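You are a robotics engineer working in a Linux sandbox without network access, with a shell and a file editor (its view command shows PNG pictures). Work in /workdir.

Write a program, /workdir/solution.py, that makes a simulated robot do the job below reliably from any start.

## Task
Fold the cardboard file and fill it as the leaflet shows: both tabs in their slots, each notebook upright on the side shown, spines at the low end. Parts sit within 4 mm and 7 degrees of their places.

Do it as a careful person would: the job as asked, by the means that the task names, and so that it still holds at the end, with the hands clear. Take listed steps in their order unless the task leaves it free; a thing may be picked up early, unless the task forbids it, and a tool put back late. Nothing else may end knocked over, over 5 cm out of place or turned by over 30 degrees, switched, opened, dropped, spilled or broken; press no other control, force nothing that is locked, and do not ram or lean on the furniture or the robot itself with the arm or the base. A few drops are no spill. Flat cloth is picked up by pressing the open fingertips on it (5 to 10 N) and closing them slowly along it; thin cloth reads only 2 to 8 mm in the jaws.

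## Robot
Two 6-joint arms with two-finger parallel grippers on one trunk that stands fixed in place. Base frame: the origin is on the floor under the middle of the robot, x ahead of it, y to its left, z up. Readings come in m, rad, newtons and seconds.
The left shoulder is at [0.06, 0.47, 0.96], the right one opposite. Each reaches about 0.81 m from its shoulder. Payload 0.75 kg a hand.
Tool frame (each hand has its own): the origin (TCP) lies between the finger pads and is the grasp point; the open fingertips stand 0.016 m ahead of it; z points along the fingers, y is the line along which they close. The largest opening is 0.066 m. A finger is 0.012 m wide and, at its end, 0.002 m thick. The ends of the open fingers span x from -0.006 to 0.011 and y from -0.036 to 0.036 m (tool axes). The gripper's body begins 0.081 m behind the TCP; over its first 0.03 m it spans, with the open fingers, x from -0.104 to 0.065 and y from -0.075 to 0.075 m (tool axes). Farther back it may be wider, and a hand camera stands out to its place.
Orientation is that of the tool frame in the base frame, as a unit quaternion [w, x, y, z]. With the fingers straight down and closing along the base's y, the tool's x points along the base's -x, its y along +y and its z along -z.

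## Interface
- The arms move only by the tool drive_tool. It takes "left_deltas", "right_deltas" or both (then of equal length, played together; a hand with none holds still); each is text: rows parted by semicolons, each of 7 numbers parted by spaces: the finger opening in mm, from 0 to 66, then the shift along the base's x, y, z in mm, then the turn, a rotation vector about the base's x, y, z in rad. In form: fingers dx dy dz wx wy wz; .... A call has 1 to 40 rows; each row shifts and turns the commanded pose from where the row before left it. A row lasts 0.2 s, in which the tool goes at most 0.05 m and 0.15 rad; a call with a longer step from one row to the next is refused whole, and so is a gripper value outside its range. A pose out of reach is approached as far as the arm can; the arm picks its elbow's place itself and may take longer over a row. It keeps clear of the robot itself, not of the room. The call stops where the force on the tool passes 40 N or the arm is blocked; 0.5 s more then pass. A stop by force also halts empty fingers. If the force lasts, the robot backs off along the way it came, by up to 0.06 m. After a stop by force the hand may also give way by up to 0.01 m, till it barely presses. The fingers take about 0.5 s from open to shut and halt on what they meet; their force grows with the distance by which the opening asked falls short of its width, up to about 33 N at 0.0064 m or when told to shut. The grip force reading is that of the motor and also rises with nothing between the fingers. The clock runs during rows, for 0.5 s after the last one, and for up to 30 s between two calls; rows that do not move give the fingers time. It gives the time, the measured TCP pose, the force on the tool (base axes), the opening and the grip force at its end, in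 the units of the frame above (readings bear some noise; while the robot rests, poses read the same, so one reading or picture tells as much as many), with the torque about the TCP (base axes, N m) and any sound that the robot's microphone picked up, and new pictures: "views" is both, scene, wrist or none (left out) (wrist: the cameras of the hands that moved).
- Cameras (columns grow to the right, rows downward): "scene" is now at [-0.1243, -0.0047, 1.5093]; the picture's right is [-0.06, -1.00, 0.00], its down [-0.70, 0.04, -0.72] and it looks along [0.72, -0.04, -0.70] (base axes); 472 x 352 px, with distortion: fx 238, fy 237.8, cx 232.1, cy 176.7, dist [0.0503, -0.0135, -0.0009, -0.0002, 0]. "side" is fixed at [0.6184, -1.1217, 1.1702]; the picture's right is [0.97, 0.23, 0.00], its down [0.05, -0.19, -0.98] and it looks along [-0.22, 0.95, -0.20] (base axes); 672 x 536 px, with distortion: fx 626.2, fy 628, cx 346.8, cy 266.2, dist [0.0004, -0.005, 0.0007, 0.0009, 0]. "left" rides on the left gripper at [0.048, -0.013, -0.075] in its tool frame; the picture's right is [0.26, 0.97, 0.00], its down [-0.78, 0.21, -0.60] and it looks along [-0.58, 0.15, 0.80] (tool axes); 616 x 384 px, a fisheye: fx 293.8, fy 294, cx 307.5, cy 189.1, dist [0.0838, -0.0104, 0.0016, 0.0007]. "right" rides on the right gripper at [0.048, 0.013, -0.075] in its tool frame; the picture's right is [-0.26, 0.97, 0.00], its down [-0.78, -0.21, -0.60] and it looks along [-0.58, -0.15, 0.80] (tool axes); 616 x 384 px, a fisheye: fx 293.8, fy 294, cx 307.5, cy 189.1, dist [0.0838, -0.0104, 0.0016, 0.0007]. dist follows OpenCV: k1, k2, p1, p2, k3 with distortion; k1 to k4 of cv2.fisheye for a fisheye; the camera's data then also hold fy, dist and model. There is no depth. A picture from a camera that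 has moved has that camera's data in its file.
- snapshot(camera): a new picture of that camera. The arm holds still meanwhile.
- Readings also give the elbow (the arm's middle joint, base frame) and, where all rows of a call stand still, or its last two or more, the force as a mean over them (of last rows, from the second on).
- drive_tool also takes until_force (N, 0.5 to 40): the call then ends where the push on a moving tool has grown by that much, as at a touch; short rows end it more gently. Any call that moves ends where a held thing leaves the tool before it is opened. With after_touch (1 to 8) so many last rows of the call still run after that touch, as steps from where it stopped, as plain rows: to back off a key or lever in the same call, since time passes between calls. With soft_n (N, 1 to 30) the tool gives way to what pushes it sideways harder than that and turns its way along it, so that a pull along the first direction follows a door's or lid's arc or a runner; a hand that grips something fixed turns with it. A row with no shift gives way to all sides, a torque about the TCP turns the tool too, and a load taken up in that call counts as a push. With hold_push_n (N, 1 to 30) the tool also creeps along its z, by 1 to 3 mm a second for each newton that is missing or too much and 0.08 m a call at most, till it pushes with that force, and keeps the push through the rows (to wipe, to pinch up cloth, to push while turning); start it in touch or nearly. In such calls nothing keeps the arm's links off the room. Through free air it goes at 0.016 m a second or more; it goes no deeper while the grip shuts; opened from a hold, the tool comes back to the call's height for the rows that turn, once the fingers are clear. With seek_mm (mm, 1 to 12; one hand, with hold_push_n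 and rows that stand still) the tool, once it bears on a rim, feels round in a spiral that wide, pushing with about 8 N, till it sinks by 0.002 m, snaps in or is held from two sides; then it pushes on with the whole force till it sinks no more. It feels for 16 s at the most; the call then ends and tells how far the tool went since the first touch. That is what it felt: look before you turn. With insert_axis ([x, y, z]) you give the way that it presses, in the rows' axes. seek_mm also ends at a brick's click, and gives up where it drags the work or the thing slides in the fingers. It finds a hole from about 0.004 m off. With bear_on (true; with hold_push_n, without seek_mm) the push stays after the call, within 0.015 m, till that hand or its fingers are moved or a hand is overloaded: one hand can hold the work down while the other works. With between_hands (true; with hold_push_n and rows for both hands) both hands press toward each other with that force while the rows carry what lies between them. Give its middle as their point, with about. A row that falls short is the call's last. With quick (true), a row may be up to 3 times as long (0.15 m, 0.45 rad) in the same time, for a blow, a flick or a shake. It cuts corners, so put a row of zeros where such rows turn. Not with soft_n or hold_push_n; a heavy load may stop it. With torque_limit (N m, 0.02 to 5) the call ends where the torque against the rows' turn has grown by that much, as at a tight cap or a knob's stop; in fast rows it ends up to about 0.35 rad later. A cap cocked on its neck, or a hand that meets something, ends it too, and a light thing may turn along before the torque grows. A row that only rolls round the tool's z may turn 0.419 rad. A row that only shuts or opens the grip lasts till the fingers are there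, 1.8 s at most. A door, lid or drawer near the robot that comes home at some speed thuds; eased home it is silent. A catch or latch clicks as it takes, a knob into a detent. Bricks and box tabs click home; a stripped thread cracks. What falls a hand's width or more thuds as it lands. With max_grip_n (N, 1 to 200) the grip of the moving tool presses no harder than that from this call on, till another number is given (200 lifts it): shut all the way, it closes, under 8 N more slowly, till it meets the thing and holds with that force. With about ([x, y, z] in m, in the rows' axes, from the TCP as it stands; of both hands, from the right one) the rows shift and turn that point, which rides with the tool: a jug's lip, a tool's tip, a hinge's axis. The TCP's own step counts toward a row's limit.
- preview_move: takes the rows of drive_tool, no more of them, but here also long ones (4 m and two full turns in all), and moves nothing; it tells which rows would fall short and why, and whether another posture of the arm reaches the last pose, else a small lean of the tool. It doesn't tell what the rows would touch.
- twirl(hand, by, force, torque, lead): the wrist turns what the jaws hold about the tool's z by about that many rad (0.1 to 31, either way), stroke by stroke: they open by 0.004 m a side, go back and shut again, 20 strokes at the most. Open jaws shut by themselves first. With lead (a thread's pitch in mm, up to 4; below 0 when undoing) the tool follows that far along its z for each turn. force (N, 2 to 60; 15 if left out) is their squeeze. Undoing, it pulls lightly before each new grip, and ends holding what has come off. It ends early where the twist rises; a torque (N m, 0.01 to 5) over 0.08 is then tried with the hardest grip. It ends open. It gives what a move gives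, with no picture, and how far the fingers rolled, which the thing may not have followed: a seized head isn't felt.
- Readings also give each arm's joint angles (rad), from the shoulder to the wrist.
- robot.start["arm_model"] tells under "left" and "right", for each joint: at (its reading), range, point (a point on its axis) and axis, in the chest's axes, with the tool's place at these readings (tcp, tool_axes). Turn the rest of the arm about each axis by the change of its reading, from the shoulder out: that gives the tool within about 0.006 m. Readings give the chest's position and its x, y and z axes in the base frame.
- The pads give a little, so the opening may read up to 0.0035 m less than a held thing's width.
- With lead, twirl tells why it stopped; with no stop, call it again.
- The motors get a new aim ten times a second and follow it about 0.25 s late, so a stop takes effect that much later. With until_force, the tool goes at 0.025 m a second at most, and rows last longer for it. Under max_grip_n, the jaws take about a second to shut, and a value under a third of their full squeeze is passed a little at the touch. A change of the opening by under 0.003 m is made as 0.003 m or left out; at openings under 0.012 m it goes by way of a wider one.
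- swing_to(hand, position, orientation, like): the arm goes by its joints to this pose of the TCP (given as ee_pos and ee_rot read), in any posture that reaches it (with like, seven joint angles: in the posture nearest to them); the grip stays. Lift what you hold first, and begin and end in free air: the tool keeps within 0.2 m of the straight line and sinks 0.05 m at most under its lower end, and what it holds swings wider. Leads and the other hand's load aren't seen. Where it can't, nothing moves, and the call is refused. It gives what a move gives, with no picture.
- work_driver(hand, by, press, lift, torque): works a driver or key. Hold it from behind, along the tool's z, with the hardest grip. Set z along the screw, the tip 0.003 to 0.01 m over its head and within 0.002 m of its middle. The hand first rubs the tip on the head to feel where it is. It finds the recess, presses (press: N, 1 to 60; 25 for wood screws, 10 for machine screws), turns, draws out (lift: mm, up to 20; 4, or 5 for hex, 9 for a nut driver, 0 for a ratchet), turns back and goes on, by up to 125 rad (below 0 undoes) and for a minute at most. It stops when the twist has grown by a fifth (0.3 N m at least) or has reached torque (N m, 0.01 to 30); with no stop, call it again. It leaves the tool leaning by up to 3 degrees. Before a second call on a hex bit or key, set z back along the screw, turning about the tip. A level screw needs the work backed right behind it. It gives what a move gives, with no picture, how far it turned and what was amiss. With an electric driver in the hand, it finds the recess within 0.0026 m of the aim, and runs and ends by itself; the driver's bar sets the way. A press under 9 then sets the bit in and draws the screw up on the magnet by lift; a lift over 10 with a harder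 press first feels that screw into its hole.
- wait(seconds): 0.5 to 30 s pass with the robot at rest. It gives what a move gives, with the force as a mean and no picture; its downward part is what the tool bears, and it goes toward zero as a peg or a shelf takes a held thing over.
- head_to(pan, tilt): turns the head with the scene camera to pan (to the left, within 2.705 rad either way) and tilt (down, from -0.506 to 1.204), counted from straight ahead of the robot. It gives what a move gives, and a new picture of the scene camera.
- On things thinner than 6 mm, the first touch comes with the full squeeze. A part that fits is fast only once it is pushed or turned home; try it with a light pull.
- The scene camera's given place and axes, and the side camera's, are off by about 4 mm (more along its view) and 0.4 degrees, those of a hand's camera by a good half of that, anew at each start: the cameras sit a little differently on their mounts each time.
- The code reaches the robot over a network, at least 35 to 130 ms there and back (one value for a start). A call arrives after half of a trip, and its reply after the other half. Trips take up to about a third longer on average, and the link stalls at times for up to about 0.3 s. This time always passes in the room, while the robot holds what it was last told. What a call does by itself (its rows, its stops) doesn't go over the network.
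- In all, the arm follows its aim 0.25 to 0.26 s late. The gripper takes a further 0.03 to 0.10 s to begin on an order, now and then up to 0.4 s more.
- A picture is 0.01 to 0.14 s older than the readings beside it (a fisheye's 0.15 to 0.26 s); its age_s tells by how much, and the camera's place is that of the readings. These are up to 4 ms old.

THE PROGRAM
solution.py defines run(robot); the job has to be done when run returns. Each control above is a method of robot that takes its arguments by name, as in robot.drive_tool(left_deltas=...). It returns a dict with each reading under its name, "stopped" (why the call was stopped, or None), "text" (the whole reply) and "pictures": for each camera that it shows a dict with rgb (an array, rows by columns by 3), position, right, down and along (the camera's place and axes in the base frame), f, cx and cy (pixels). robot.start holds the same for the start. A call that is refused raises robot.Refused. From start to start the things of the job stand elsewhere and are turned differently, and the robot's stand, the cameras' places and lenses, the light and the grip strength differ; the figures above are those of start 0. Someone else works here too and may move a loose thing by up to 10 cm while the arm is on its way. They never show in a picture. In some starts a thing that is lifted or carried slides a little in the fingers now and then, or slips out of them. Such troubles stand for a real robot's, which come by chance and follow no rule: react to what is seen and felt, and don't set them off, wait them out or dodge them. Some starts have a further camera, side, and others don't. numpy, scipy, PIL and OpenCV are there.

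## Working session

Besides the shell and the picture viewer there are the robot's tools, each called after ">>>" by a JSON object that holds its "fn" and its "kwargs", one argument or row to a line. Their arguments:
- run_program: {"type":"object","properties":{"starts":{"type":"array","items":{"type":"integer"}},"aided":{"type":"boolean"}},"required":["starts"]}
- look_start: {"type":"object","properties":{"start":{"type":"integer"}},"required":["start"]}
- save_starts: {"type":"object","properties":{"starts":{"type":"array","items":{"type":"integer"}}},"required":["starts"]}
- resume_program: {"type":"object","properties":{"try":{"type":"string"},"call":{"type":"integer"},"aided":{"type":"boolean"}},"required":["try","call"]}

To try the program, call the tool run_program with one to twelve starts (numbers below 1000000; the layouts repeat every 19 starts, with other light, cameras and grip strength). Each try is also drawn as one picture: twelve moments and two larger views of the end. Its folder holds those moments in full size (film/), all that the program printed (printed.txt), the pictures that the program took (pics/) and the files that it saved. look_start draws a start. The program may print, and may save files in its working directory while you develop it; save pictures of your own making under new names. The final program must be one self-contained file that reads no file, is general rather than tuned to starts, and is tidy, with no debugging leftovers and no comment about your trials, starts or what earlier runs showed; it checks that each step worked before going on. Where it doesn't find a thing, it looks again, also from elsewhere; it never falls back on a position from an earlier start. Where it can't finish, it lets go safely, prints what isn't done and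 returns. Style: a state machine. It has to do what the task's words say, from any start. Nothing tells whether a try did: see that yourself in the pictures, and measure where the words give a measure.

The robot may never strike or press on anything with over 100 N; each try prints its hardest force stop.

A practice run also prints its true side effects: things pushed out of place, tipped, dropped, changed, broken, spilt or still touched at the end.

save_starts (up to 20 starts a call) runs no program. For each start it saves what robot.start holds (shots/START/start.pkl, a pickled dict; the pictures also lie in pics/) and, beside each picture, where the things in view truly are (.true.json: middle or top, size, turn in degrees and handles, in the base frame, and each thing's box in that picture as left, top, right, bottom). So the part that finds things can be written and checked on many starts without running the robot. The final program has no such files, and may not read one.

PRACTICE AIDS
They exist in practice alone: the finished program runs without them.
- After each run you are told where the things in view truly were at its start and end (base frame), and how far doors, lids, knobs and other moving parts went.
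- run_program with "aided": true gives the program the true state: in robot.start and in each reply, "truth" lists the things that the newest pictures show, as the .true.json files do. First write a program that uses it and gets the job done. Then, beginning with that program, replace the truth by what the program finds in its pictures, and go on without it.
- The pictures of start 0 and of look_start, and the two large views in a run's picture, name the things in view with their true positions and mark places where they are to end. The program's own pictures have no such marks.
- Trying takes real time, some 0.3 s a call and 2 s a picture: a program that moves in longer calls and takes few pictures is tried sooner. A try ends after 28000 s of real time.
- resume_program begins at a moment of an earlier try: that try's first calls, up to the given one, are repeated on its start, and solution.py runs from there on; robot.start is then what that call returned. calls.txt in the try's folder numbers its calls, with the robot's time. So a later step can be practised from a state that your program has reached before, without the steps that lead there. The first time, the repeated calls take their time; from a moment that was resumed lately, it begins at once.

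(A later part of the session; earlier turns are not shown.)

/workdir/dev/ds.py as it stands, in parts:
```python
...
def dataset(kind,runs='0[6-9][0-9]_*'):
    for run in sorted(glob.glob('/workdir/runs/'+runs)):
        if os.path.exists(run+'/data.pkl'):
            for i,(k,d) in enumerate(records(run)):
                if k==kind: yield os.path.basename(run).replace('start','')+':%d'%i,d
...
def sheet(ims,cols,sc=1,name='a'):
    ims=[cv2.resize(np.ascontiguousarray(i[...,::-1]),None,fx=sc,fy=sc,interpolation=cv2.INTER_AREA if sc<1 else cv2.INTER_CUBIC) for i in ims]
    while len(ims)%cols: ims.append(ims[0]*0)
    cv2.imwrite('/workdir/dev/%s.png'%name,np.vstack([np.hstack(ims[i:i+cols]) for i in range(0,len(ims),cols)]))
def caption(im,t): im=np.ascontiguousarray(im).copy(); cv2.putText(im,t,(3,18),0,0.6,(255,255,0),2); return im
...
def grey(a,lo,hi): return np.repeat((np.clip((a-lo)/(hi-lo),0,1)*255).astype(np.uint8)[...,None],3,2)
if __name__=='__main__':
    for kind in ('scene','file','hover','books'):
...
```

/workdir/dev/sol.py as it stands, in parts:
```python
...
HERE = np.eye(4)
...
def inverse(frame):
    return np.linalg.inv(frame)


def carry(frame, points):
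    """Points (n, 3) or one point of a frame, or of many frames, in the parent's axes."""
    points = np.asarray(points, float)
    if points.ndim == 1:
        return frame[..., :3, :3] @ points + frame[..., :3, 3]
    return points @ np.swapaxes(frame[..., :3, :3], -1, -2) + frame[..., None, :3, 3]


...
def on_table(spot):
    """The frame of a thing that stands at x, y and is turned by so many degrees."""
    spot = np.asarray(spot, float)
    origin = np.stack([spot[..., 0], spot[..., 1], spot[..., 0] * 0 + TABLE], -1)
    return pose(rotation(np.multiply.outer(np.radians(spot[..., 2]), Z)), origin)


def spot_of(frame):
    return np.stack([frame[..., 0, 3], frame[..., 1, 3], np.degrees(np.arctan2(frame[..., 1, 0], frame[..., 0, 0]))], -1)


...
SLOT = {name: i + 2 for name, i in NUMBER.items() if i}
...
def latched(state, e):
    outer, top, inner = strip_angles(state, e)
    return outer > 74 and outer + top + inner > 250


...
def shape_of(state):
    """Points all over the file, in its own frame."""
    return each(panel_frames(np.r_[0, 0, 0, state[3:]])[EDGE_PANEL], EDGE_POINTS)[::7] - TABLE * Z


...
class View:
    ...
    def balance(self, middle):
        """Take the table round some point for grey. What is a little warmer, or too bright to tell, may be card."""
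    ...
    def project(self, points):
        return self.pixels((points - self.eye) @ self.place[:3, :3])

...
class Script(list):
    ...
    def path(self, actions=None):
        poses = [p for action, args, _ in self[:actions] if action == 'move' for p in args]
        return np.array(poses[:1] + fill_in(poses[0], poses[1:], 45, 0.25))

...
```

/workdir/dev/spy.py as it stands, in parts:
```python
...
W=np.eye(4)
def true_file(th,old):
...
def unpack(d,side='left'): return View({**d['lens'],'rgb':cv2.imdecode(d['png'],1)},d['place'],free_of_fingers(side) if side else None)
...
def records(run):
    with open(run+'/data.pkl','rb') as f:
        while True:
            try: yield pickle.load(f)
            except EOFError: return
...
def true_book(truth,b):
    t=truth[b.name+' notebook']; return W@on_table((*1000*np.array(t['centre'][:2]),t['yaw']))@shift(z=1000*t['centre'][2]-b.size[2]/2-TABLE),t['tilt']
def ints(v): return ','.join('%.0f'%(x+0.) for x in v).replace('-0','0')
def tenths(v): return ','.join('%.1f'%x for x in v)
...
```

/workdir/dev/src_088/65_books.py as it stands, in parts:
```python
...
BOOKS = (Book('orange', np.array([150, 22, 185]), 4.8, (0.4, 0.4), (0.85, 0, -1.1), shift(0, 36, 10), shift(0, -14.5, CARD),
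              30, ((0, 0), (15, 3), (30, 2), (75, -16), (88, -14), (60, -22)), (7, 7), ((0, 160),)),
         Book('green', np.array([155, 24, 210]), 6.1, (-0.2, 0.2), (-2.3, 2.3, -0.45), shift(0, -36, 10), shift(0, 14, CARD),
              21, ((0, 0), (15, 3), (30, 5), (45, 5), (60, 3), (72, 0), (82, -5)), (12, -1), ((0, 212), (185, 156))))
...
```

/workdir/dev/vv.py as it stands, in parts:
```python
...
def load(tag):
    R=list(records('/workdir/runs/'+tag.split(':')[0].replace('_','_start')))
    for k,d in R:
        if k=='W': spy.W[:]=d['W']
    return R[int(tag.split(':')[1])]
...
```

View /workdir/dev/a.png

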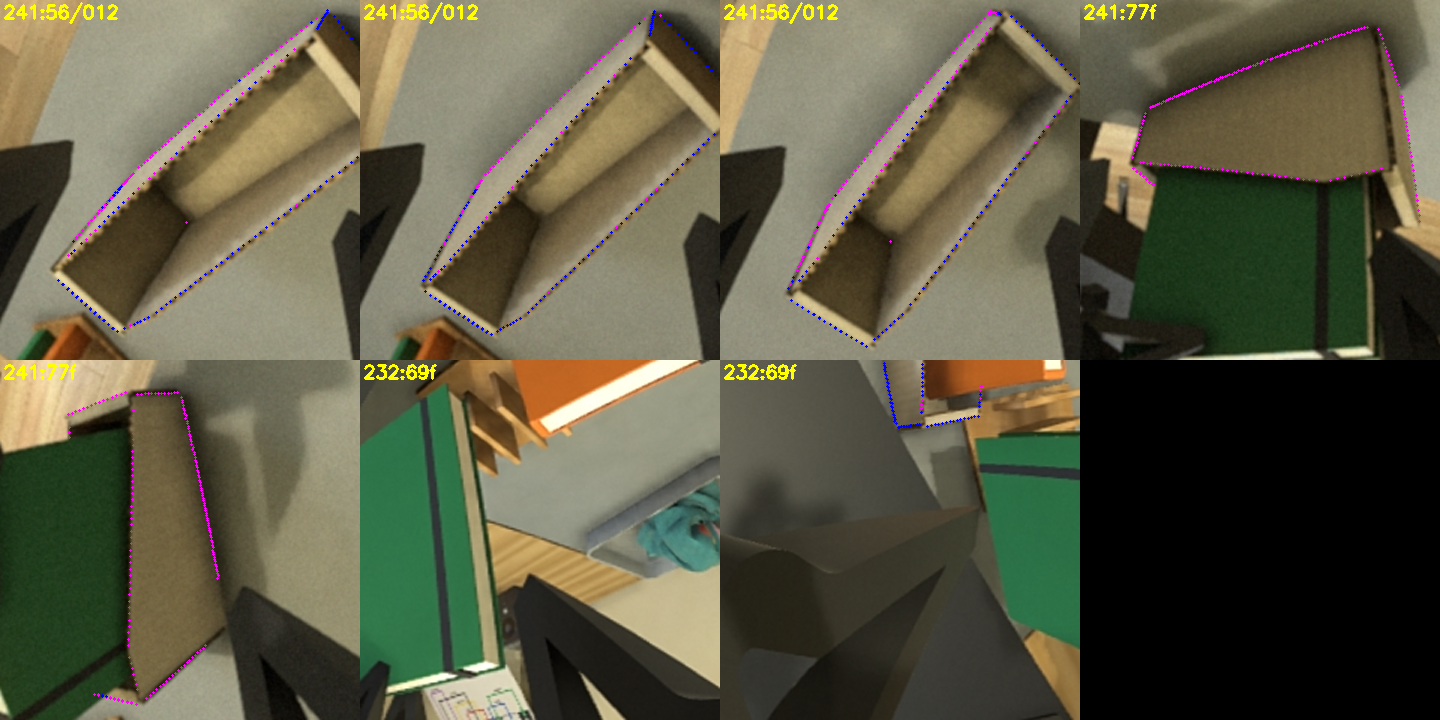

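```bash
cd /workdir; cat > dev/ff.py <<'E'
"""finished-file data: all records with a finished file"""
from ds import *
import spy
def finished(globs=('08[2-9]_*','09*_*','1*_*')):
    out=[]
    for g in globs:
        for run in sorted(glob.glob('/workdir/runs/'+g)):
            if not os.path.exists(run+'/data.pkl'): continue
            st=None; spy.W[:]=HERE
            for i,(k,d) in enumerate(records(run)):
                tag=os.path.basename(run).replace('start','')+':%d'%i
                if k=='W': spy.W[:]=d['W']
                if k in('file','hover'): st=d['true']
                if k=='book':
                    if st is None: st=d['state']
                    st=true_file(d['truth'],st)[0]
                    b=[x for x in BOOKS if x.name==d['book']][0]
                    d['tb']={x.name:true_book(d['truth'],x)[0] for x in BOOKS if x.name+' notebook' in d['truth']}
                if k in('file','book','hover') and st is not None and min(st[SLOT['side',s]] for s in(-1,1))>80 and latched(st,1) and latched(st,-1):
                    d['true']=st; d['kind']=k; d['tag']=tag; out.append(d)
    return out
if __name__=='__main__':
    F=finished(); pickle.dump(F,open('/tmp/F.pkl','wb'))
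    print(Counter((d['tag'].split(':')[0],d['kind'],d['side']) for d in F))
    print(np.round([d['true'][3:] for d in F if d['kind']=='file'][::4],1))
E
python3 dev/ff.py; cat src/65_books.py src/57_cal.py
```

```text
Counter({('088_232', 'book', 'left'): 18, ('088_241', 'file', 'left'): 10, ('088_241', 'book', 'left'): 10, ('088_230', 'file', 'left'): 9, ('083_217', 'hover', 'right'): 7, ('088_232', 'file', 'left'): 7, ('088_230', 'book', 'right'): 6, ('083_213', 'hover', 'right'): 5, ('083_224', 'hover', 'right'): 5, ('088_232', 'book', 'right'): 5, ('083_214', 'hover', 'right'): 4, ('088_241', 'book', 'right'): 4, ('088_232', 'hover', 'right'): 3, ('088_230', 'hover', 'left'): 2, ('088_230', 'hover', 'right'): 2, ('088_230', 'book', 'left'): 2, ('088_241', 'hover', 'right'): 2, ('088_232', 'hover', 'left'): 1, ('088_241', 'hover', 'left'): 1})
[[90.6 89.  89.  90.6 89.  89.1 89.8 89.5 90.1 89.5 83.3 95.9]
 [90.6 89.  89.1 90.6 89.  89.  89.8 89.5 90.1 89.5 83.3 95.9]
 [90.6 89.  89.1 90.6 89.  89.  89.8 89.5 90.1 89.5 83.3 95.9]
 [89.7 89.  89.  90.6 89.  89.  89.8 94.5 85.1 89.5 81.6 97.6]
 [90.6 89.  89.  90.6 89.  89.  89.8 93.9 85.7 89.5 86.  93.3]
 [90.6 89.  89.  90.6 89.  89.  89.8 93.9 85.7 89.5 86.  93.3]
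 [90.6 89.  89.1 90.6 89.  89.  89.8 93.9 85.7 89.5 86.  93.3]]

# ---------------------------------------------------------- the notebooks
# A notebook's frame: the origin under its middle, x from the spine to the fore-edge.

# Its weight in N; its redness and yellowness; the mix of red, green and blue in which it stands out; where it stands in
# the rack and where it ends in the file; how deep it is gripped; the grips, by the fingers' lean and their place along
# its top; how far to the second side of its place it comes over the file and goes down; and the gates it may come
# through: so far behind its place and so high.
Book = namedtuple('Book', 'name size weight tint mix slot place depth grips aside gates')
BOOKS = (Book('orange', np.array([150, 22, 185]), 4.8, (0.4, 0.4), (0.85, 0, -1.1), shift(0, 36, 10), shift(0, -14.5, CARD),
              30, ((0, 0), (15, 3), (30, 2), (75, -16), (88, -14), (60, -22)), (7, 7), ((0, 160),)),
         Book('green', np.array([155, 24, 210]), 6.1, (-0.2, 0.2), (-2.3, 2.3, -0.45), shift(0, -36, 10), shift(0, 14, CARD),
              21, ((0, 0), (15, 3), (30, 5), (45, 5), (60, 3), (72, 0), (82, -5)), (12, -1), ((0, 212), (185, 156))))


def filed_before(book):
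    return BOOKS[:[other.name for other in BOOKS].index(book.name)]


def standing(frame, size):
    return frame @ shift(z=size[2] / 2), size / 2


def outline_of(size):
    return grid(np.linspace(-0.5, 0.5, 7), (-0.5, 0.5), (0, 1)) * size


FILE_BOXES = [standing(shift(x), np.array([length, 68, height])) for x, length, height in ((0, 198, 72), (25, 148, 97), (55, 88, 126))]


def book_hold(book, lean, x):
    depth = book.depth if lean < 70 else book.depth - 4
    return hand((x, 0, book.size[2] - depth), (cs(lean)[1], 0, -cs(lean)[0]), Y)


def hover(tip):
    return up(back(tip, 75), 45)


def way_in(book, gate):
    """From the gate to the mouth of the file, and down to its floor; as frames from the notebook's place."""
    over, down = book.aside
    return pose(origin=[(-gate[0], over, gate[1]), (0, over, 154), (0, down, 152), (0, down, 108), (0, down, 66), (0, 0, 44)])


def way_out(draw, turn):
    """Up from where a notebook stands, as 6 frames from there.

    Far out the shoulder cannot raise it: so it may first be drawn back along the rack, and swung in about the wrist.
    """
    swung = shift(-draw) @ hinge((-210, 0, 0), Z, turn)
    return [HERE, shift(z=8), shift(-draw, 0, 8), *[up(swung, height) for height in (8, 76, 140)]]


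WAYS_OUT = np.array([way_out(*way) for way in ((0, 0), (60, 0), (110, 0), (160, 0), (170, 35))])


def book_route(book, frame, places, gate, way):
    """A notebook's frames on the way to each place: 6 to lift it; 6 across to the gate; then in."""
    out = frame @ WAYS_OUT[way]
    start, height = spot_of(out[-1]), out[-1, 2, 3] - TABLE
    down = places[:, None] @ way_in(book, gate)
    t = np.linspace(1 / 6, 5 / 6, 5)[:, None]
    across = on_table(start + spot_way(start, spot_of(down[:, 0]))[:, None] * t)
    across = across @ pose(origin=Z * (height + np.minimum(2 * t, 1) * (gate[1] - height)))
    return np.concatenate([np.broadcast_to(out, (len(places), 6, 4, 4)), across, down, places[:, None]], 1)


def misplaced(book, frame, state):
    """How far a notebook is from its place; a degree counts as half a millimetre."""
    middle = shift(z=book.size[2] / 2)
    off = untwist(inverse(on_table(state[:3]) @ book.place @ middle) @ frame @ middle)
    return max(np.hypot(*off[:2]), np.degrees(np.linalg.norm(off[3:])) / 2)


class Load:
    """A notebook in a hand, and the way by which it came."""

    def __init__(self, arm, book, frame):
        self.arm, self.book, self.trail = arm, book, [frame]
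        self.seen_at(frame)

    def seen_at(self, frame):
        self.hold = inverse(frame) @ self.arm.tip

    @property
    def frame(self):
        return self.arm.tip @ inverse(self.hold)

    @property
    def held(self):
        return abs(self.arm.width + 1.5 - self.book.size[1]) < 4

    @property
    def lag(self):
        """How far the hand has stayed above where it was sent."""
        return (self.arm.tip - self.arm.target)[2, 3]

    def can_follow(self, frames, room):
        path = np.array(fill_in(self.frame, frames, 40, 0.2)) @ self.hold
        return self.arm.reach.margins(path[None], room, 0.05)[0].max() > 0.04

    def take(self):
        self.arm.grip(0, FULL)
        if not self.held:
            raise Trouble(f'the fingers missed the {self.book.name} notebook')
        self.arm.load = self.book.weight

    def reach(self, frame, step):
        """Take the notebook to a frame; false if it meets something or comes to rest on it."""
        arrived = self.arm.move(frame @ self.hold, step=step, angle=0.07)
        if not self.held:
            raise Trouble(f'the {self.book.name} notebook slipped from the fingers')
        return arrived and self.lag < 7

    def lower(self, *frames):
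        """The same in short steps, each corrected by what the one before fell short."""
        for frame in fill_in(self.frame, frames, 14, 1):
            start = self.arm.goal
            if not self.reach(frame, 5):
                return False
            self.arm.trim(start)
        return True

    def bring(self, *frames, step=16):
        for frame in frames:
            if not self.reach(frame, step):
                raise Trouble(f'the {self.book.name} notebook met something')
            self.trail.append(frame)

    def set_down(self, frame):
        """Go down until the notebook stands, hand its weight over, and open the fingers a little."""
        for depth in (0, 3, 6, 9):
            if not self.reach(up(frame, -depth), 3) or self.lag > 3:
                break
        if self.lag - depth > 9:
            raise Trouble(f'the {self.book.name} notebook does not go down')
        self.arm.relax()
        self.arm.grip(self.book.size[1] + 10)

    def retreat(self, room):
        """Go back with the notebook to where there is bare table to stand it on, or else to where it came from."""
        outline, others = outline_of(self.book.size), room.without(self.book.name)
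        while len(self.trail) > 2:
            here = self.trail.pop()
            self.reach(here, 8)
            spots = spot_of(here) + grid((0, -50, 50, -100, 100), (0, -50, 50, -100, 100), [0])
            for low in on_table(spots[others.holds(outline, spots, 30)]):
                path = np.array(fill_in(here, [here, up(low, here[2, 3] - TABLE), up(low, 4)], 40, 1))
                if others.distance(carry(path, outline) + 25 * Z).min() > 15 and self.can_follow(path, others):
                    self.bring(*path, step=8)
                    return low
        return self.trail[0]

    def leave(self, room):
        """Take the hand away, having put down what it still holds."""
        if self.held:
            frame = self.retreat(room)
            room.put(self.book, frame)
            self.set_down(frame)
        self.arm.load = 0
        self.arm.grip(self.book.size[1] + 12)
        self.arm.move(up(self.arm.target, self.book.depth + 30), step=6)
        self.arm.grip(WIDE)


# ------------------------------------------- choosing views, and calibration

# The outline of an open finger as the hand's camera sees it, in the tool frame.
FINGER = np.array([(11.32, 45.51, -4), (8.36, 33.11, 16), (-1.85, 33.03, 16), (-10.19, 35.26, -8)])


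def viewpoints(arm, room, things, distances, chance, count, steep=0.72):
    """Joint angles from which the hand's camera looks down on some points, the hand well clear of them."""
    n = 6000
    axes = (rotation(chance.uniform(-0.9, 0.9, (n, 3)) * (1, 1, 0)) @ rotation(np.pi * Y)
            @ rotation(chance.uniform(-np.pi, np.pi, (n, 1)) * Z))
    rays = axes @ arm.mount[:3, :3] @ unit((0, -0.2, 1))
    tips = pose(axes, things.mean(0) - rays * chance.uniform(*distances, (n, 1)) - axes @ arm.mount[:3, 3]) @ TIP
    tips = tips[(rays[:, 2] < -steep) & (arm.reach.gaps(tips, room)[1] > 90)]
    balls = carry(tips, np.vstack([GRIPPER[:, :3], np.zeros(3)]))
    tips = tips[np.linalg.norm(balls[:, :, None] - things, axis=-1).min((1, 2)) > 90]
    tips = tips[arm.reach.link_gaps(tips, things) > 130]
    margins = arm.reach.margins(tips[:, None], room)[0]
    joints = arm.reach.joints(tips)[margins.argmax(0), np.arange(len(tips))]
    joints = joints[margins.max(0) > 0.3][:count]
    if not len(joints):
        raise Trouble(f'the {arm.side} hand finds no place to look from')
    return joints


def most_telling(candidates, slopes, count, start, had=(), effort=1.5):
    """A short tour of the candidates whose measurements add most to those had; slopes are per usual error."""
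    told = np.array([each_one.T @ each_one for each_one in map(slopes, [*candidates, *had])])
    told, known = told[:len(candidates)], np.eye(told.shape[-1]) + told[len(candidates):].sum(0)
    chosen, tour = [], [start]
    for _ in range(min(count, len(candidates))):
        far = abs(candidates[:, None] - [start, *candidates[chosen]]).max(-1).min(1)
        gain = np.linalg.slogdet(known + told)[1] - effort * far
        gain[chosen] = -np.inf
        chosen.append(gain.argmax())
        known = known + told[chosen[-1]]
    while chosen:
        tour.append(candidates[chosen.pop(abs(candidates[chosen] - tour[-1]).max(1).argmin())])
    return tour[1:]


def finger_outline(eye):
    lines = [(a, b, a - corners.mean(0)) for corners in (FINGER, FINGER * (1, -1, 1)) for a, b in zip(corners, corners[1:])]
    return straight_edges(lines, HERE, eye, 2.5)


def place_camera(view, outline, moved, spread):
    """Where a camera is, by a known outline that seems about so moved; and the weights of that. None if it fails."""
    place = inverse(moved) @ view.place
    seems, slopes, share = snap([view.but(place=place)], outline, place, spread, (14, 10, 7, 5, 4, 3, 3))
    if share < 0.6:
        return None
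    doubt = np.linalg.inv(slopes.T @ slopes / 3 + 1e-9 * np.eye(6)) + np.diag(freedom(0.3, 0.06)) ** 2
    return place @ inverse(seems) @ place, np.linalg.cholesky(np.linalg.inv(doubt)).T


def error_slopes(place_with, errors):
    """How a camera twists for the usual amount of each of the arm's errors."""
    back_here = inverse(place_with(errors))
    return 100 * np.array([untwist(back_here @ place_with(errors + step)) for step in np.diag(Reach.SPREAD / 100)]).T


def fit_errors(sights):
    """The arm's errors from sights (place as a function of them, place seen, weights), and each sight's misfit."""
    usual = np.zeros(len(Reach.SPREAD))
    for _ in range(4):
        errors = usual * Reach.SPREAD
        slopes = np.vstack([weights @ error_slopes(place_with, errors) for place_with, _, weights in sights])
        misses = np.array([weights @ untwist(inverse(place_with(errors)) @ seen) for place_with, seen, weights in sights])
        usual += np.linalg.solve(slopes.T @ slopes + np.eye(len(usual)), slopes.T @ misses.ravel() - usual)
    return usual * Reach.SPREAD, np.linalg.norm(misses, axis=1)


def calibrate(arm, room, state, chance, count, distances):
    """Find an arm's errors by looking at the flat blank from many sides, and at its own fingers."""
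    def slopes(joints):
        view = arm.lens.but(place=arm.camera(joints))
        edge = blank(view.eye)
        shown = view.shows(view.project(edge.points))
        per_error = error_slopes(partial(arm.camera, joints), arm.reach.errors)
        return view.slopes(edge, view.place)[shown] @ per_error * max(0, shown.mean() - 0.35)

    def sight(view, joints):
        view = view.but(place=arm.camera(joints))
        moved = on_table(match_outline([view], blank, state[:3], 48, 9)[0]) @ inverse(middle)
        return partial(arm.camera, joints), place_camera(view, blank, moved, freedom(30, 5))

    arm.reach, blank, middle = Reach(arm.side), partial(contour, state), on_table(state[:3])
    candidates = viewpoints(arm, room, carry(middle, shape_of(state)), distances, chance, 150)
    shots = []
    for joints in most_telling(candidates, slopes, count, arm.goal, effort=0):
        arm.travel(joints)
        shots.append((arm.look().balance(state[:2]), arm.joints))
    own = arm.lens.seeing(-np.mean([view.light for view, _ in shots], 0)).but(usable=np.ones_like(arm.lens.usable))
    shifts = pose(origin=grid(*[np.arange(-8, 9)] * 3))
    moved = shifts[own.evidence(finger_outline(own.eye), shifts, 1).sum(1).argmax()]
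    fingers = lambda errors: arm.mount @ twist(errors[12:]), place_camera(own, finger_outline, moved, freedom(6, 0.1))
    for _ in range(2):
        sights = [(place_with, *seen) for place_with, seen in (fingers, *[sight(*shot) for shot in shots]) if seen]
        while sights:
            errors, misfits = fit_errors(sights)
            if misfits.max() < 5:
                arm.reach = Reach(arm.side, errors)
                break
            del sights[misfits.argmax()]
    if len(sights) < max(5, count - 2):
        raise Trouble(f'the views of the {arm.side} hand do not agree')
```

```bash
cd /workdir; cat > dev/f1.py <<'E'
from ds import *
F=pickle.load(open('/tmp/F.pkl','rb'))
ims=[]
def zoom(v,P,size=200,sc=2.5):
    c=np.clip(np.median(P,0).astype(int)-size//2,0,(616-size,384-size)); return cv2.resize(v.rgb[c[1]:c[1]+size,c[0]:c[0]+size],None,fx=sc,fy=sc,interpolation=cv2.INTER_CUBIC),lambda P:(P-c+.5)*sc-.5
L=[d for d in F if d['kind']=='book' and d['side']=='left' and not d['held']]
for d in [L[i] for i in (2,5,9)]:
    for p in d['views'][:2]:
        v=unpack(p,'left'); st=d['true']; P=v.project(carry(on_table(st[:3]),shape_of(st)))
        im,f=zoom(v,P); ims.append(caption(im,d['tag']))
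sheet(ims,3)
E
python3 dev/f1.py
```

```text
(no output)
```

View /workdir/dev/a.png

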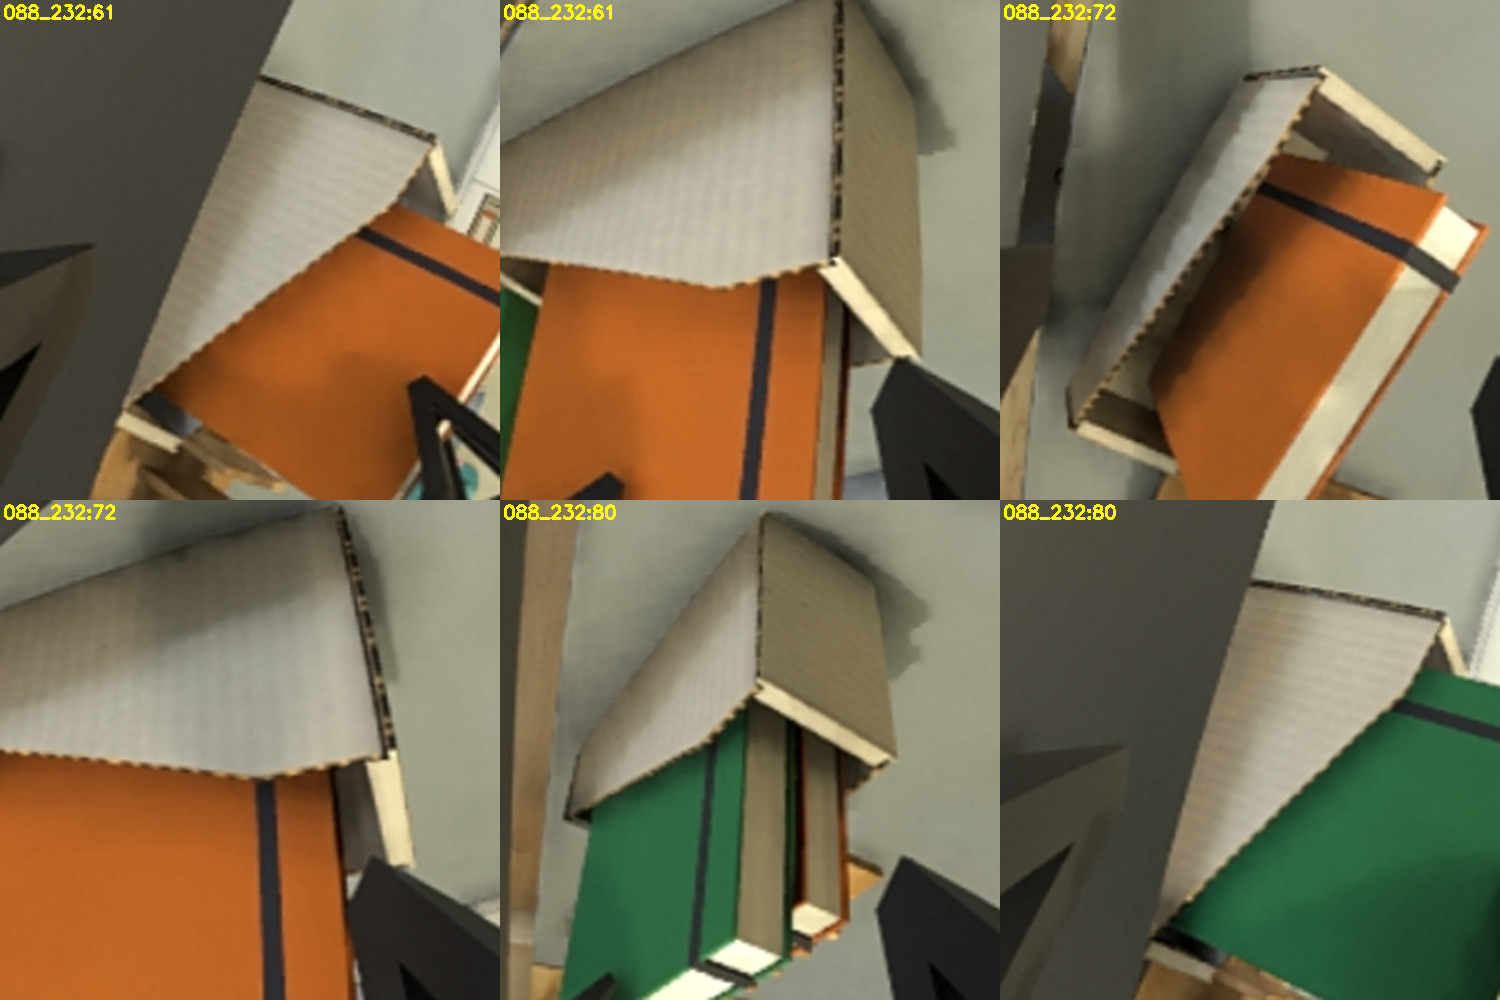

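```bash
cd /workdir; cat > dev/f2.py <<'E'
from ds import *
F=pickle.load(open('/tmp/F.pkl','rb'))
for d in F:
    if d['kind']=='file' and d['found'] is not None:
        t,s=d['true'],d['found']; print(d['tag'],len(d['boxes']),len(d['views']),tenths(spot_of(inverse(on_table(t[:3]))@on_table(s[:3]))),ints(s[3:]-t[3:]))
E
python3 dev/f2.py; cat src/50_room.py; sed -n 1,60p src/55_arm.py
```

```text
088_230:62 0 3 0.2,-0.2,-0.6 4,0,0,-7,0,0,0,0,0,0,6,-6
088_230:64 0 2 0.2,0.9,0.1 1,0,0,0,0,0,0,0,0,0,6,-6
088_230:66 0 2 -1.1,0.4,0.1 0,0,0,1,0,0,0,0,0,1,6,-6
088_230:69 0 2 -0.8,-1.4,0.0 0,0,0,0,0,0,0,-1,0,0,6,-6
088_230:72 0 2 -0.7,0.1,-0.1 1,0,0,1,0,0,0,0,0,1,6,-6
088_230:75 0 2 0.3,0.1,0.0 1,0,0,1,0,0,0,0,0,0,6,-6
088_230:78 0 4 -0.9,-0.2,-0.1 1,0,0,1,0,0,0,0,0,1,6,-6
088_230:80 0 4 -1.0,-0.5,0.3 1,0,0,1,0,0,0,0,0,1,6,-6
088_230:82 0 4 -0.5,-0.1,0.1 1,0,0,1,0,0,0,-1,0,1,6,-6
088_232:50 0 3 -0.5,-0.3,0.1 0,0,0,1,0,0,0,-6,5,0,7,-8
088_232:52 0 2 -0.3,1.2,-0.4 1,0,0,-1,0,0,0,-6,5,1,7,-8
088_232:55 0 2 -0.2,-0.0,0.8 0,0,0,1,0,0,0,-6,5,0,7,-8
088_232:62 1 3 -0.1,-0.7,-0.0 1,0,0,1,0,0,0,-5,5,0,7,-8
088_232:66 1 2 0.1,0.0,-0.0 1,0,0,1,0,0,0,-6,5,0,7,-8
088_232:71 1 2 0.1,-1.8,-0.1 1,0,0,0,0,0,0,-6,5,0,7,-8
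088_232:81 2 2 -0.2,0.1,0.1 0,0,0,1,0,0,0,-6,5,0,7,-8
088_241:54 0 2 0.2,-0.7,-0.6 1,0,0,1,0,0,0,-5,4,0,3,-3
088_241:58 0 4 -89.8,-147.8,-32.6 -1,0,0,2,0,0,-24,-11,-9,0,3,-3
088_241:59 0 4 -0.2,0.1,0.2 1,0,0,-1,0,0,0,-5,4,1,3,-3
088_241:60 0 2 -0.2,-1.2,0.2 0,0,0,1,0,0,0,-5,4,1,3,-3
088_241:62 0 2 -0.2,-0.7,0.3 1,0,0,1,0,0,0,-5,4,1,3,-3
088_241:64 0 2 0.1,-0.9,0.0 0,0,0,1,0,0,0,-5,4,1,3,-3
088_241:71 1 2 0.0,-0.3,-0.0 0,0,0,1,0,0,0,-5,4,1,3,-3
088_241:78 2 2 -0.1,-0.9,0.0 0,0,0,0,0,0,0,-5,4,1,3,-3

# ------------------------------------------------------------ room to move

TIP = shift(3.2, 0, 16)
FLIP = pose(rotation(np.pi * Z))
PLATFORM = (shift(-100, 0, 700), np.array([275, 620, 130]))
LEAFLET, LEAFLET_HALF = hinge((0, 0, 0), X, -28) @ shift(z=150), np.array([210, 8, 150])
RACK = np.array([164, 124, 70])
# Balls round the gripper's body, its neck and its open fingers, from the fingertips: x, y, z and radius.
BODY = np.array([(-3, -55, -111, 26), (-3, 55, -111, 26), (-3, 0, -111, 26), (-83, 0, -116, 30), (45, 0, -94, 22),
                 (-3, 0, -156, 40), (-3, 0, -216, 45)], float)
GRIPPER = np.vstack([BODY, (0, 0, -61, 20)])
SHUT_HAND = np.vstack([GRIPPER, (0, 0, -10, 20)])
OPEN_HAND = np.vstack([GRIPPER, [(0, s * y, z, r) for s in (-1, 1) for y, z, r in ((35, -6, 8), (44, -45, 18))]])


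def body_balls(tips):
    """The balls of the gripper's body at some poses, either way round."""
    centres = carry(np.array([tips, tips @ FLIP]), BODY[:, :3])
    return np.concatenate([centres, centres[..., :1] * 0 + BODY[:, 3:]], -1).reshape(-1, 4)


def ball_gaps(these, those):
    return np.linalg.norm(these[..., None, :3] - those[:, :3], axis=-1) - these[..., 3:] - those[:, 3]


class Room:
    """What stands round the file, and where the table is bare."""

    CORNER, CELL = np.array([100, -600]), 10

    def __init__(self):
        self.things = {'platform': PLATFORM}
        self.bare = np.ones((90, 140), bool)
        self.rack, self.leaflet, self.books = None, None, {}
        self.file_states, self.reserved = [], []

    def put(self, book, frame):
        self.books[book.name], self.things[book.name] = frame, standing(frame, book.size)

    def put_rack(self, spot, books):
        self.rack, self.things['rack'] = spot, standing(on_table(spot), RACK)
        for book in books:
            self.put(book, on_table(spot) @ book.slot)

    def put_leaflet(self, spot):
        self.leaflet, self.things['leaflet'] = spot, (on_table(spot) @ LEAFLET, LEAFLET_HALF)
        self.things.setdefault('wall', (on_table(spot) @ shift(y=250), np.array([500, 50, 900])))

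    def in_rack(self, book):
        return self.books[book.name][2, 3] > TABLE + 7

    def without(self, *names):
        other = copy(self)
        other.things = {name: box for name, box in self.things.items() if name not in names}
        return other

    def hiding(self, book):
        """The boxes that may hide a notebook."""
        files = [(on_table(state[:3]) @ frame, half) for state in self.file_states for frame, half in FILE_BOXES]
        return [*self.without(book.name).things.values(), *files]

    def clearance(self, points):
        return np.min([box_distance(points, *box) for box in (*self.things.values(), *self.reserved)], 0)

    def distance(self, points):
        """As clearance, but also from the table and from the file in any state that it may be in."""
        cards = [card_distance(state, points).min(-1) for state in self.file_states]
        return np.min([self.clearance(points), points[..., 2] - TABLE, *cards], 0)

    def holds(self, shape, spots, gap=14):
        """Whether the points of a shape fit at these spots: on bare table, and clear of everything."""
        points = carry(on_table(spots), shape)
        cells = np.round((points[:, shape[:, 2] < 30, :2] - self.CORNER) / self.CELL).astype(int)
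        cells = np.clip(cells, 0, np.array(self.bare.shape) - 1)
        return self.bare[cells[..., 0], cells[..., 1]].all(1) & (self.clearance(points).min(1) > gap)


class Reach:
    """An arm's kinematics with the errors of this robot: of its stand, its joints and its camera's mount."""

    SPREAD = np.array([10, 10, 5, 0.0055, 0.0055, 0.02] + [0.003] * 3 + [0.04] * 3 + [2.6] * 3 + [0.0026] * 3)

    def __init__(self, side, errors=np.zeros(18)):
        self.side, self.errors, self.offsets = side, errors, errors[6:12]
        self.stand = shift(*SHOULDER[side]) @ twist(errors[:6]) @ shift(*-SHOULDER[side])

    def tip(self, joints):
        return self.stand @ forward(self.side, joints + self.offsets) @ TIP

    def joints(self, tips):
        return solve(self.side, inverse(self.stand) @ tips @ inverse(TIP)) - self.offsets

    def gaps(self, tips, room):
        """How near the gripper and the forearm come to things and to the shoulder, and how near to the table."""
        balls = carry(tips, SHUT_HAND[:, :3])
        floor = (balls[..., :-1, 2] - TABLE - GRIPPER[:, 3]).min(-1)
        shoulder = np.linalg.norm(balls[..., :2] - SHOULDER[self.side][:2], axis=-1) - 90
        shoulder += np.maximum(balls[..., 2] - 1000, 0)
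        return (np.minimum(room.clearance(balls), shoulder) - SHUT_HAND[:, 3]).min(-1), floor

    def elbow_and_wrist(self, tips):
        """Where they are, from the shoulder."""
        wrist = carry(tips @ inverse(TIP), (0, 0, -HAND)) - SHOULDER[self.side]
        reach = np.hypot(wrist[..., :1], wrist[..., 1:2])
        lean = bend(reach, wrist[..., 2:])[0] + KINK
        return UPPER_ARM * np.concatenate([np.sin(lean) * wrist[..., :2] / reach, np.cos(lean)], -1), wrist

    def link_gaps(self, tips, points):
        """How near some points (..., k, 3) come to the middle lines of the arm's links."""
        elbow, wrist = self.elbow_and_wrist(tips)
        links = [a + t * (b - a) for a, b in ((0, elbow), (elbow, wrist)) for t in np.linspace(0, 1, 7)]
        return np.min([np.linalg.norm(points - SHOULDER[self.side] - at[..., None, :], axis=-1).min(-1) for at in links], 0)

    def spare_torque(self, tips, load):
        """How many N m more the shoulder could raise, with a load in the fingers."""
        tips = inverse(self.stand) @ tips
        elbow, wrist = self.elbow_and_wrist(tips)
        moment = 8.4 * elbow + 9.5 * wrist + (3 + load) * (carry(tips, (0, 0, -16)) - SHOULDER[self.side])
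        return 12.3 - (moment[..., :2] * unit(wrist[..., :2])).sum(-1) / 1000

    def margins(self, paths, room, straightest=0.25):
        """How easily paths (n, poses, 4, 4) are followed, by flip and wrist posture; in rad, 20 mm count 0.3."""
        out = []
        for tips in (paths, paths @ FLIP):
            q = self.joints(tips)
            margin = np.minimum(0.1 + np.minimum(q - LOWEST, HIGHEST - q).min(-1), abs(q[..., 4] + self.offsets[4]))
            margin = np.minimum(margin, q[..., 2] - KINK - straightest).min(-1)
            margin[abs(np.diff(q, axis=-2)).max((-1, -2), initial=0) > 1] = -1
            fair = margin.max(0) > 0
            things, floor = self.gaps(tips[fair], room)
            margin[:, fair] = np.minimum(margin[:, fair], np.minimum(0.015 * things, 0.1 + 0.03 * floor).min(-1))
            out.append(margin)
        return np.array(out)


# ------------------------------------------------------------------ an arm

WIDE, FULL = 66, 200
# The joints are soft and stick. What each falls short of its aim, in rad:
SAG = np.array([0, 2.9, 2, 10, 8, 0]) * 1e-3        # per N m of the arm's weight
GIVE = np.array([2.3, 2.9, 2, 10, 8, 0]) * 1e-3     # per N m of a push
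STICK = np.array([3, 8, 9.5, 5, 6.5, 4.5]) * 1e-3   # against the way it turns
BIND = np.array([0, 1.2, 0, 0, 0, 0]) * 1e-3        # the same, per N m
PARKED = np.array([0, *bend(300, 340), 0, np.pi - 0.4 - sum(bend(300, 340)), 0])


def raised(side, joints, height=1200):
    """The same posture with the wrist high above everything."""
    wrist = chain(side, joints)[2][3] - SHOULDER[side]
    high = joints.copy()
    high[1:3] = bend(np.clip(np.hypot(*wrist[:2]), 250, 450), max(height - SHOULDER[side][2], min(wrist[2], 370)))
    pitch = joints[4] + np.cos(joints[3]) * (joints - high)[1:3].sum()
    high[4] = np.clip(pitch, LOWEST[4] + 0.15, HIGHEST[4] - 0.15)
    return high


class Arm:
    """Takes the fingertips to poses in the base frame, aiming ahead by what the joints fall short."""

    def __init__(self, robot, side, room):
        self.robot, self.side, self.room = robot, side, room
        self.reach, self.reply, self.partner = Reach(side), robot.start, None
        picture = robot.start['pictures'][side]
        self.mount = inverse(self.read_pose()) @ camera_place(picture)
        self.lens = View(picture, self.mount, free_of_fingers(side))
        self.opening, self.push, self.load, self.clicks = WIDE, np.zeros(3), 0, 0
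        self.settle()

    def call(self, control, **arguments):
        self.reply = getattr(self.robot, control)(**arguments)
        self.clicks += len(re.findall(r'heard:.*click', self.reply['text']))

    def read(self, name):
        return self.reply[f'{self.side}_{name}']

    def read_pose(self):
        return pose(Rotation.from_quat(np.roll(self.read('ee_rot'), -1)).as_matrix(), 1000 * np.array(self.read('ee_pos')))

    @property
    def joints(self):
        q = np.delete(self.read('joint angles'), 2)
        slopes, miss = jacobian(self.side, q), (self.read_pose() - forward(self.side, q))[:3, 3]
        return q + np.linalg.solve(slopes.T @ slopes + 2e4 * np.eye(6), slopes.T @ miss)

    @property
    def tip(self):
        return self.reach.tip(self.joints)

    @property
    def target(self):
        return self.reach.tip(self.goal)

    @property
    def width(self):
```

```bash
cd /workdir; cat > dev/f3.py <<'E'
from ds import *
def offs(v,middle):
    a=(v.redness.copy(),v.yellowness.copy()); v.balance(middle); return [float((x-y)[0,0]) for x,y in zip(a,(v.redness,v.yellowness))]
for run in sorted(glob.glob('/workdir/runs/08[28]_*')):
    O=[]
    for k,d in records(run):
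        if k=='file' or (k=='book' and d['side']=='left'):
            st=d['true'] if k=='file' else d['state']
            for p in d['views'][:2]: O.append(offs(unpack(p,d['side']),st[:2]))
    O=np.array(O); print(run[-12:],len(O),*[np.round(np.percentile(O[:,i],[0,5,25,50,75,95,100])*100).astype(int) for i in (0,1)])
E
python3 dev/f3.py; sed -n 60,202p src/55_arm.py
```

```text
082_start118 2 [3 3 3 3 3 3 3] [15 15 15 16 17 18 18]
082_start121 2 [3 3 3 3 3 3 3] [17 17 17 17 17 17 17]
082_start124 6 [-1 -1 -1 -1 -1  0  0] [13 13 13 13 13 14 14]
082_start132 10 [-3 -2 -1 -1 -1 -1 -1] [6 6 7 8 8 9 9]
088_start228 14 [-1 -1 -1 -1 -1 -1  0] [13 13 13 13 13 13 13]
088_start230 80 [1 3 4 5 5 6 9] [13 13 14 15 16 17 22]
088_start232 96 [-77  -1  -1   0   0   2   3] [ 6 10 11 13 13 14 44]
088_start241 90 [-52   1   2   2   2   3   5] [14 15 16 17 18 22 59]
    def width(self):
        return 1000 * self.read('opening')

    def camera(self, joints, errors=None):
        reach = self.reach if errors is None else Reach(self.side, errors)
        return reach.tip(joints) @ inverse(TIP) @ self.mount @ twist(reach.errors[12:])

    def boxes(self, tip):
        """Boxes round the fingers, the hand and the links, with the fingertips at some pose."""
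        _, axes, points = chain(self.side, self.nearest(tip))
        boxes = [(tip @ shift(z=-48), np.array([18, 45, 50])), (tip @ shift(-22, 0, -165), np.array([92, 80, 72]))]
        for a, b in ((points[1], points[2]), (points[2], points[3])):
            boxes.append((hand((a + b) / 2, b - a, axes[1]), np.array([45, 45, np.linalg.norm(b - a) / 2 + 45])))
        return boxes

    def nearest(self, tip):
        both = self.reach.joints(tip)
        return both[abs(both - self.goal).sum(1).argmin()]

    def settle(self):
        self.goal, self.way, self.bias = self.joints, np.zeros(6), np.zeros(6)
        self.aim = forward(self.side, self.lead())

    def relax(self):
        """Aim so that the hand neither pushes nor moves."""
        aim, self.load = self.aim, 0
        self.settle()
        self.aim = aim
        self.move(self.target)

    def lead(self):
        torque = jacobian(self.side, self.goal).T / 1000
        weight, push = weight_torque(self.side, self.goal) - self.load * torque @ Z, torque @ self.push
        pushed = 0.6 * np.clip(push / 3, -1, 1)
        way = pushed + (1 - abs(pushed)) * self.way
        return self.goal + self.bias - SAG * weight + GIVE * push + way * (STICK + BIND * abs(weight + push))

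    def row(self, tip, opening):
        joints = self.nearest(tip)
        self.way = np.clip(self.way + (joints - self.goal) / 0.0015, -1, 1)
        self.goal, self.opening = joints, min(opening, WIDE)
        led = forward(self.side, self.lead())
        way, turn = led[:3, 3] - self.aim[:3, 3], turn_between(self.aim, led)
        part = 1 / max(1, np.linalg.norm(way) / 49, np.linalg.norm(turn) / 0.148)
        self.aim = pose(rotation(part * turn) @ self.aim[:3, :3], self.aim[:3, 3] + part * way)
        return '%.1f %.3f %.3f %.3f %.6f %.6f %.6f' % (self.opening, *part * way, *part * turn)

    def drive(self, rows, **options):
        self.call('drive_tool', **{f'{self.side}_deltas': '; '.join(rows)}, **options)
        if self.reply['stopped'] or 'out of reach' in self.reply['text']:
            self.settle()
        return not self.reply['stopped']

    def move(self, *tips, opening=None, step=20, angle=0.1, **options):
        """Go through these poses; false if something is in the way."""
        plan, start = [], self.target
        for tip, width in zip(tips, np.broadcast_to(self.opening if opening is None else opening, len(tips))):
            plan += [(between, width) for between in fill_in(start, [tip], step, angle)]
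            start = tip
        while plan:
            if self.drive([self.row(*part) for part in plan[:40]], **options):
                plan = plan[40:]
            elif 'left the tool' in self.reply['text']:
                row = re.search(r'stopped in row (\d+)', self.reply['text'])
                plan = plan[int(row[1]) if row else 40:]
            else:
                return False
        return True

    def trim(self, before):
        """From now on aim off by what the joints fall short; those at rest since before may have to be turned back."""
        miss = self.goal - self.joints
        way = self.way * np.where(miss * np.sign(self.way) < -0.001, 0.4, 1) + miss / STICK
        self.way = np.where(abs(self.goal - before) < 0.003, np.clip(way, -1, 1), self.way)
        self.bias = np.clip(self.bias + miss * (abs(self.way) == 1), -0.02, 0.02)

    def grip(self, opening, force=None, **options):
        self.opening = min(opening, WIDE)
        self.drive([f'{self.opening:.1f} 0 0 0 0 0 0'], **options, **({'max_grip_n': force} if force else {}))

    def press(self, newtons):
        """Lean on what is under the fingertips."""
        tip, before = self.target, self.way
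        torque = jacobian(self.side, self.goal).T @ (-newtons * Z) / 1000
        after = np.where(abs(GIVE * torque) > 0.001, np.sign(torque), before)
        rows = []
        for t in (0.25, 0.5, 0.75, 1):
            self.push, self.way = -t * newtons * Z, before + t * (after - before)
            rows.append(self.row(tip, self.opening))
        self.drive(rows)

    def loosen(self):
        self.push = np.zeros(3)
        self.move(shift(z=5) @ self.target, opening=self.width + 8)

    def pause(self, seconds):
        self.call('wait', seconds=seconds)

    def swing(self, joints, halvings=3):
        start = self.joints
        self.goal, self.way, self.bias = joints, np.clip((joints - start) / 0.01, -1, 1), np.zeros(6)
        led = np.clip(self.lead(), LOWEST, HIGHEST)
        self.aim = forward(self.side, led)
        try:
            self.call('swing_to', hand=self.side, position=(self.aim[:3, 3] / 1000).tolist(), like=np.insert(led, 2, 0).tolist(),
                      orientation=np.roll(Rotation.from_matrix(self.aim[:3, :3]).as_quat(), 1).tolist())
        except self.robot.Refused as refusal:
            self.settle()
            if not halvings:
                raise Trouble(f'the {self.side} arm may not swing there: {refusal}') from refusal
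            self.swing((start + joints) / 2, halvings - 1)
            self.swing(joints, halvings - 1)
        if self.reply['stopped']:
            self.settle()
            raise Trouble(f'the {self.side} arm was stopped on its way')

    def slack(self, stops):
        """By how much the hand keeps farther from everything than it should, swinging on through these joint angles."""
        way = np.vstack([np.linspace(a, b, 16) for a, b in zip([self.goal, *stops], stops)])
        balls = carry(np.array([self.reach.tip(joints) for joints in way]), OPEN_HAND[:, :3])
        other_hand = ball_gaps(np.insert(balls, 3, 0, -1), body_balls(self.partner.tip)).min(-1)
        gaps = (np.minimum(self.room.distance(balls), other_hand) - OPEN_HAND[:, 3]).min(1)
        near_ends = [gaps[i] - 3 + 0.15 * np.linalg.norm(balls - balls[i], axis=-1).max(1) for i in (0, -1)]
        return (gaps - np.minimum(np.minimum(*near_ends), 55)).min()

    def travel(self, joints):
        """Go to these joint angles by the shortest way that is clear."""
        rise, descend = raised(self.side, self.goal), raised(self.side, joints)
        both = self.reach.joints(shift(z=90) @ self.reach.tip(joints))
        over = np.clip(both[abs(both - joints).sum(1).argmin()], LOWEST + 0.05, HIGHEST - 0.05)
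        routes = [[*leave, *arrive, joints] for leave in ([], [rise]) for arrive in ([], [over], [descend], [descend, over])]
        for stop in max(routes, key=lambda stops: min(self.slack(stops), 0) - 0.5 * len(stops)):
            self.swing(stop)

    def park(self):
        for stop in (raised(self.side, self.goal, 1300), PARKED):
            if abs(stop - self.goal).max() > 0.05:
                self.swing(stop)

    def look(self):
        """A picture of the hand's camera; the fingers must be wide open."""
        self.grip(WIDE, views='wrist')
        return View(self.reply['pictures'][self.side], self.camera(self.joints), self.lens.usable)
```

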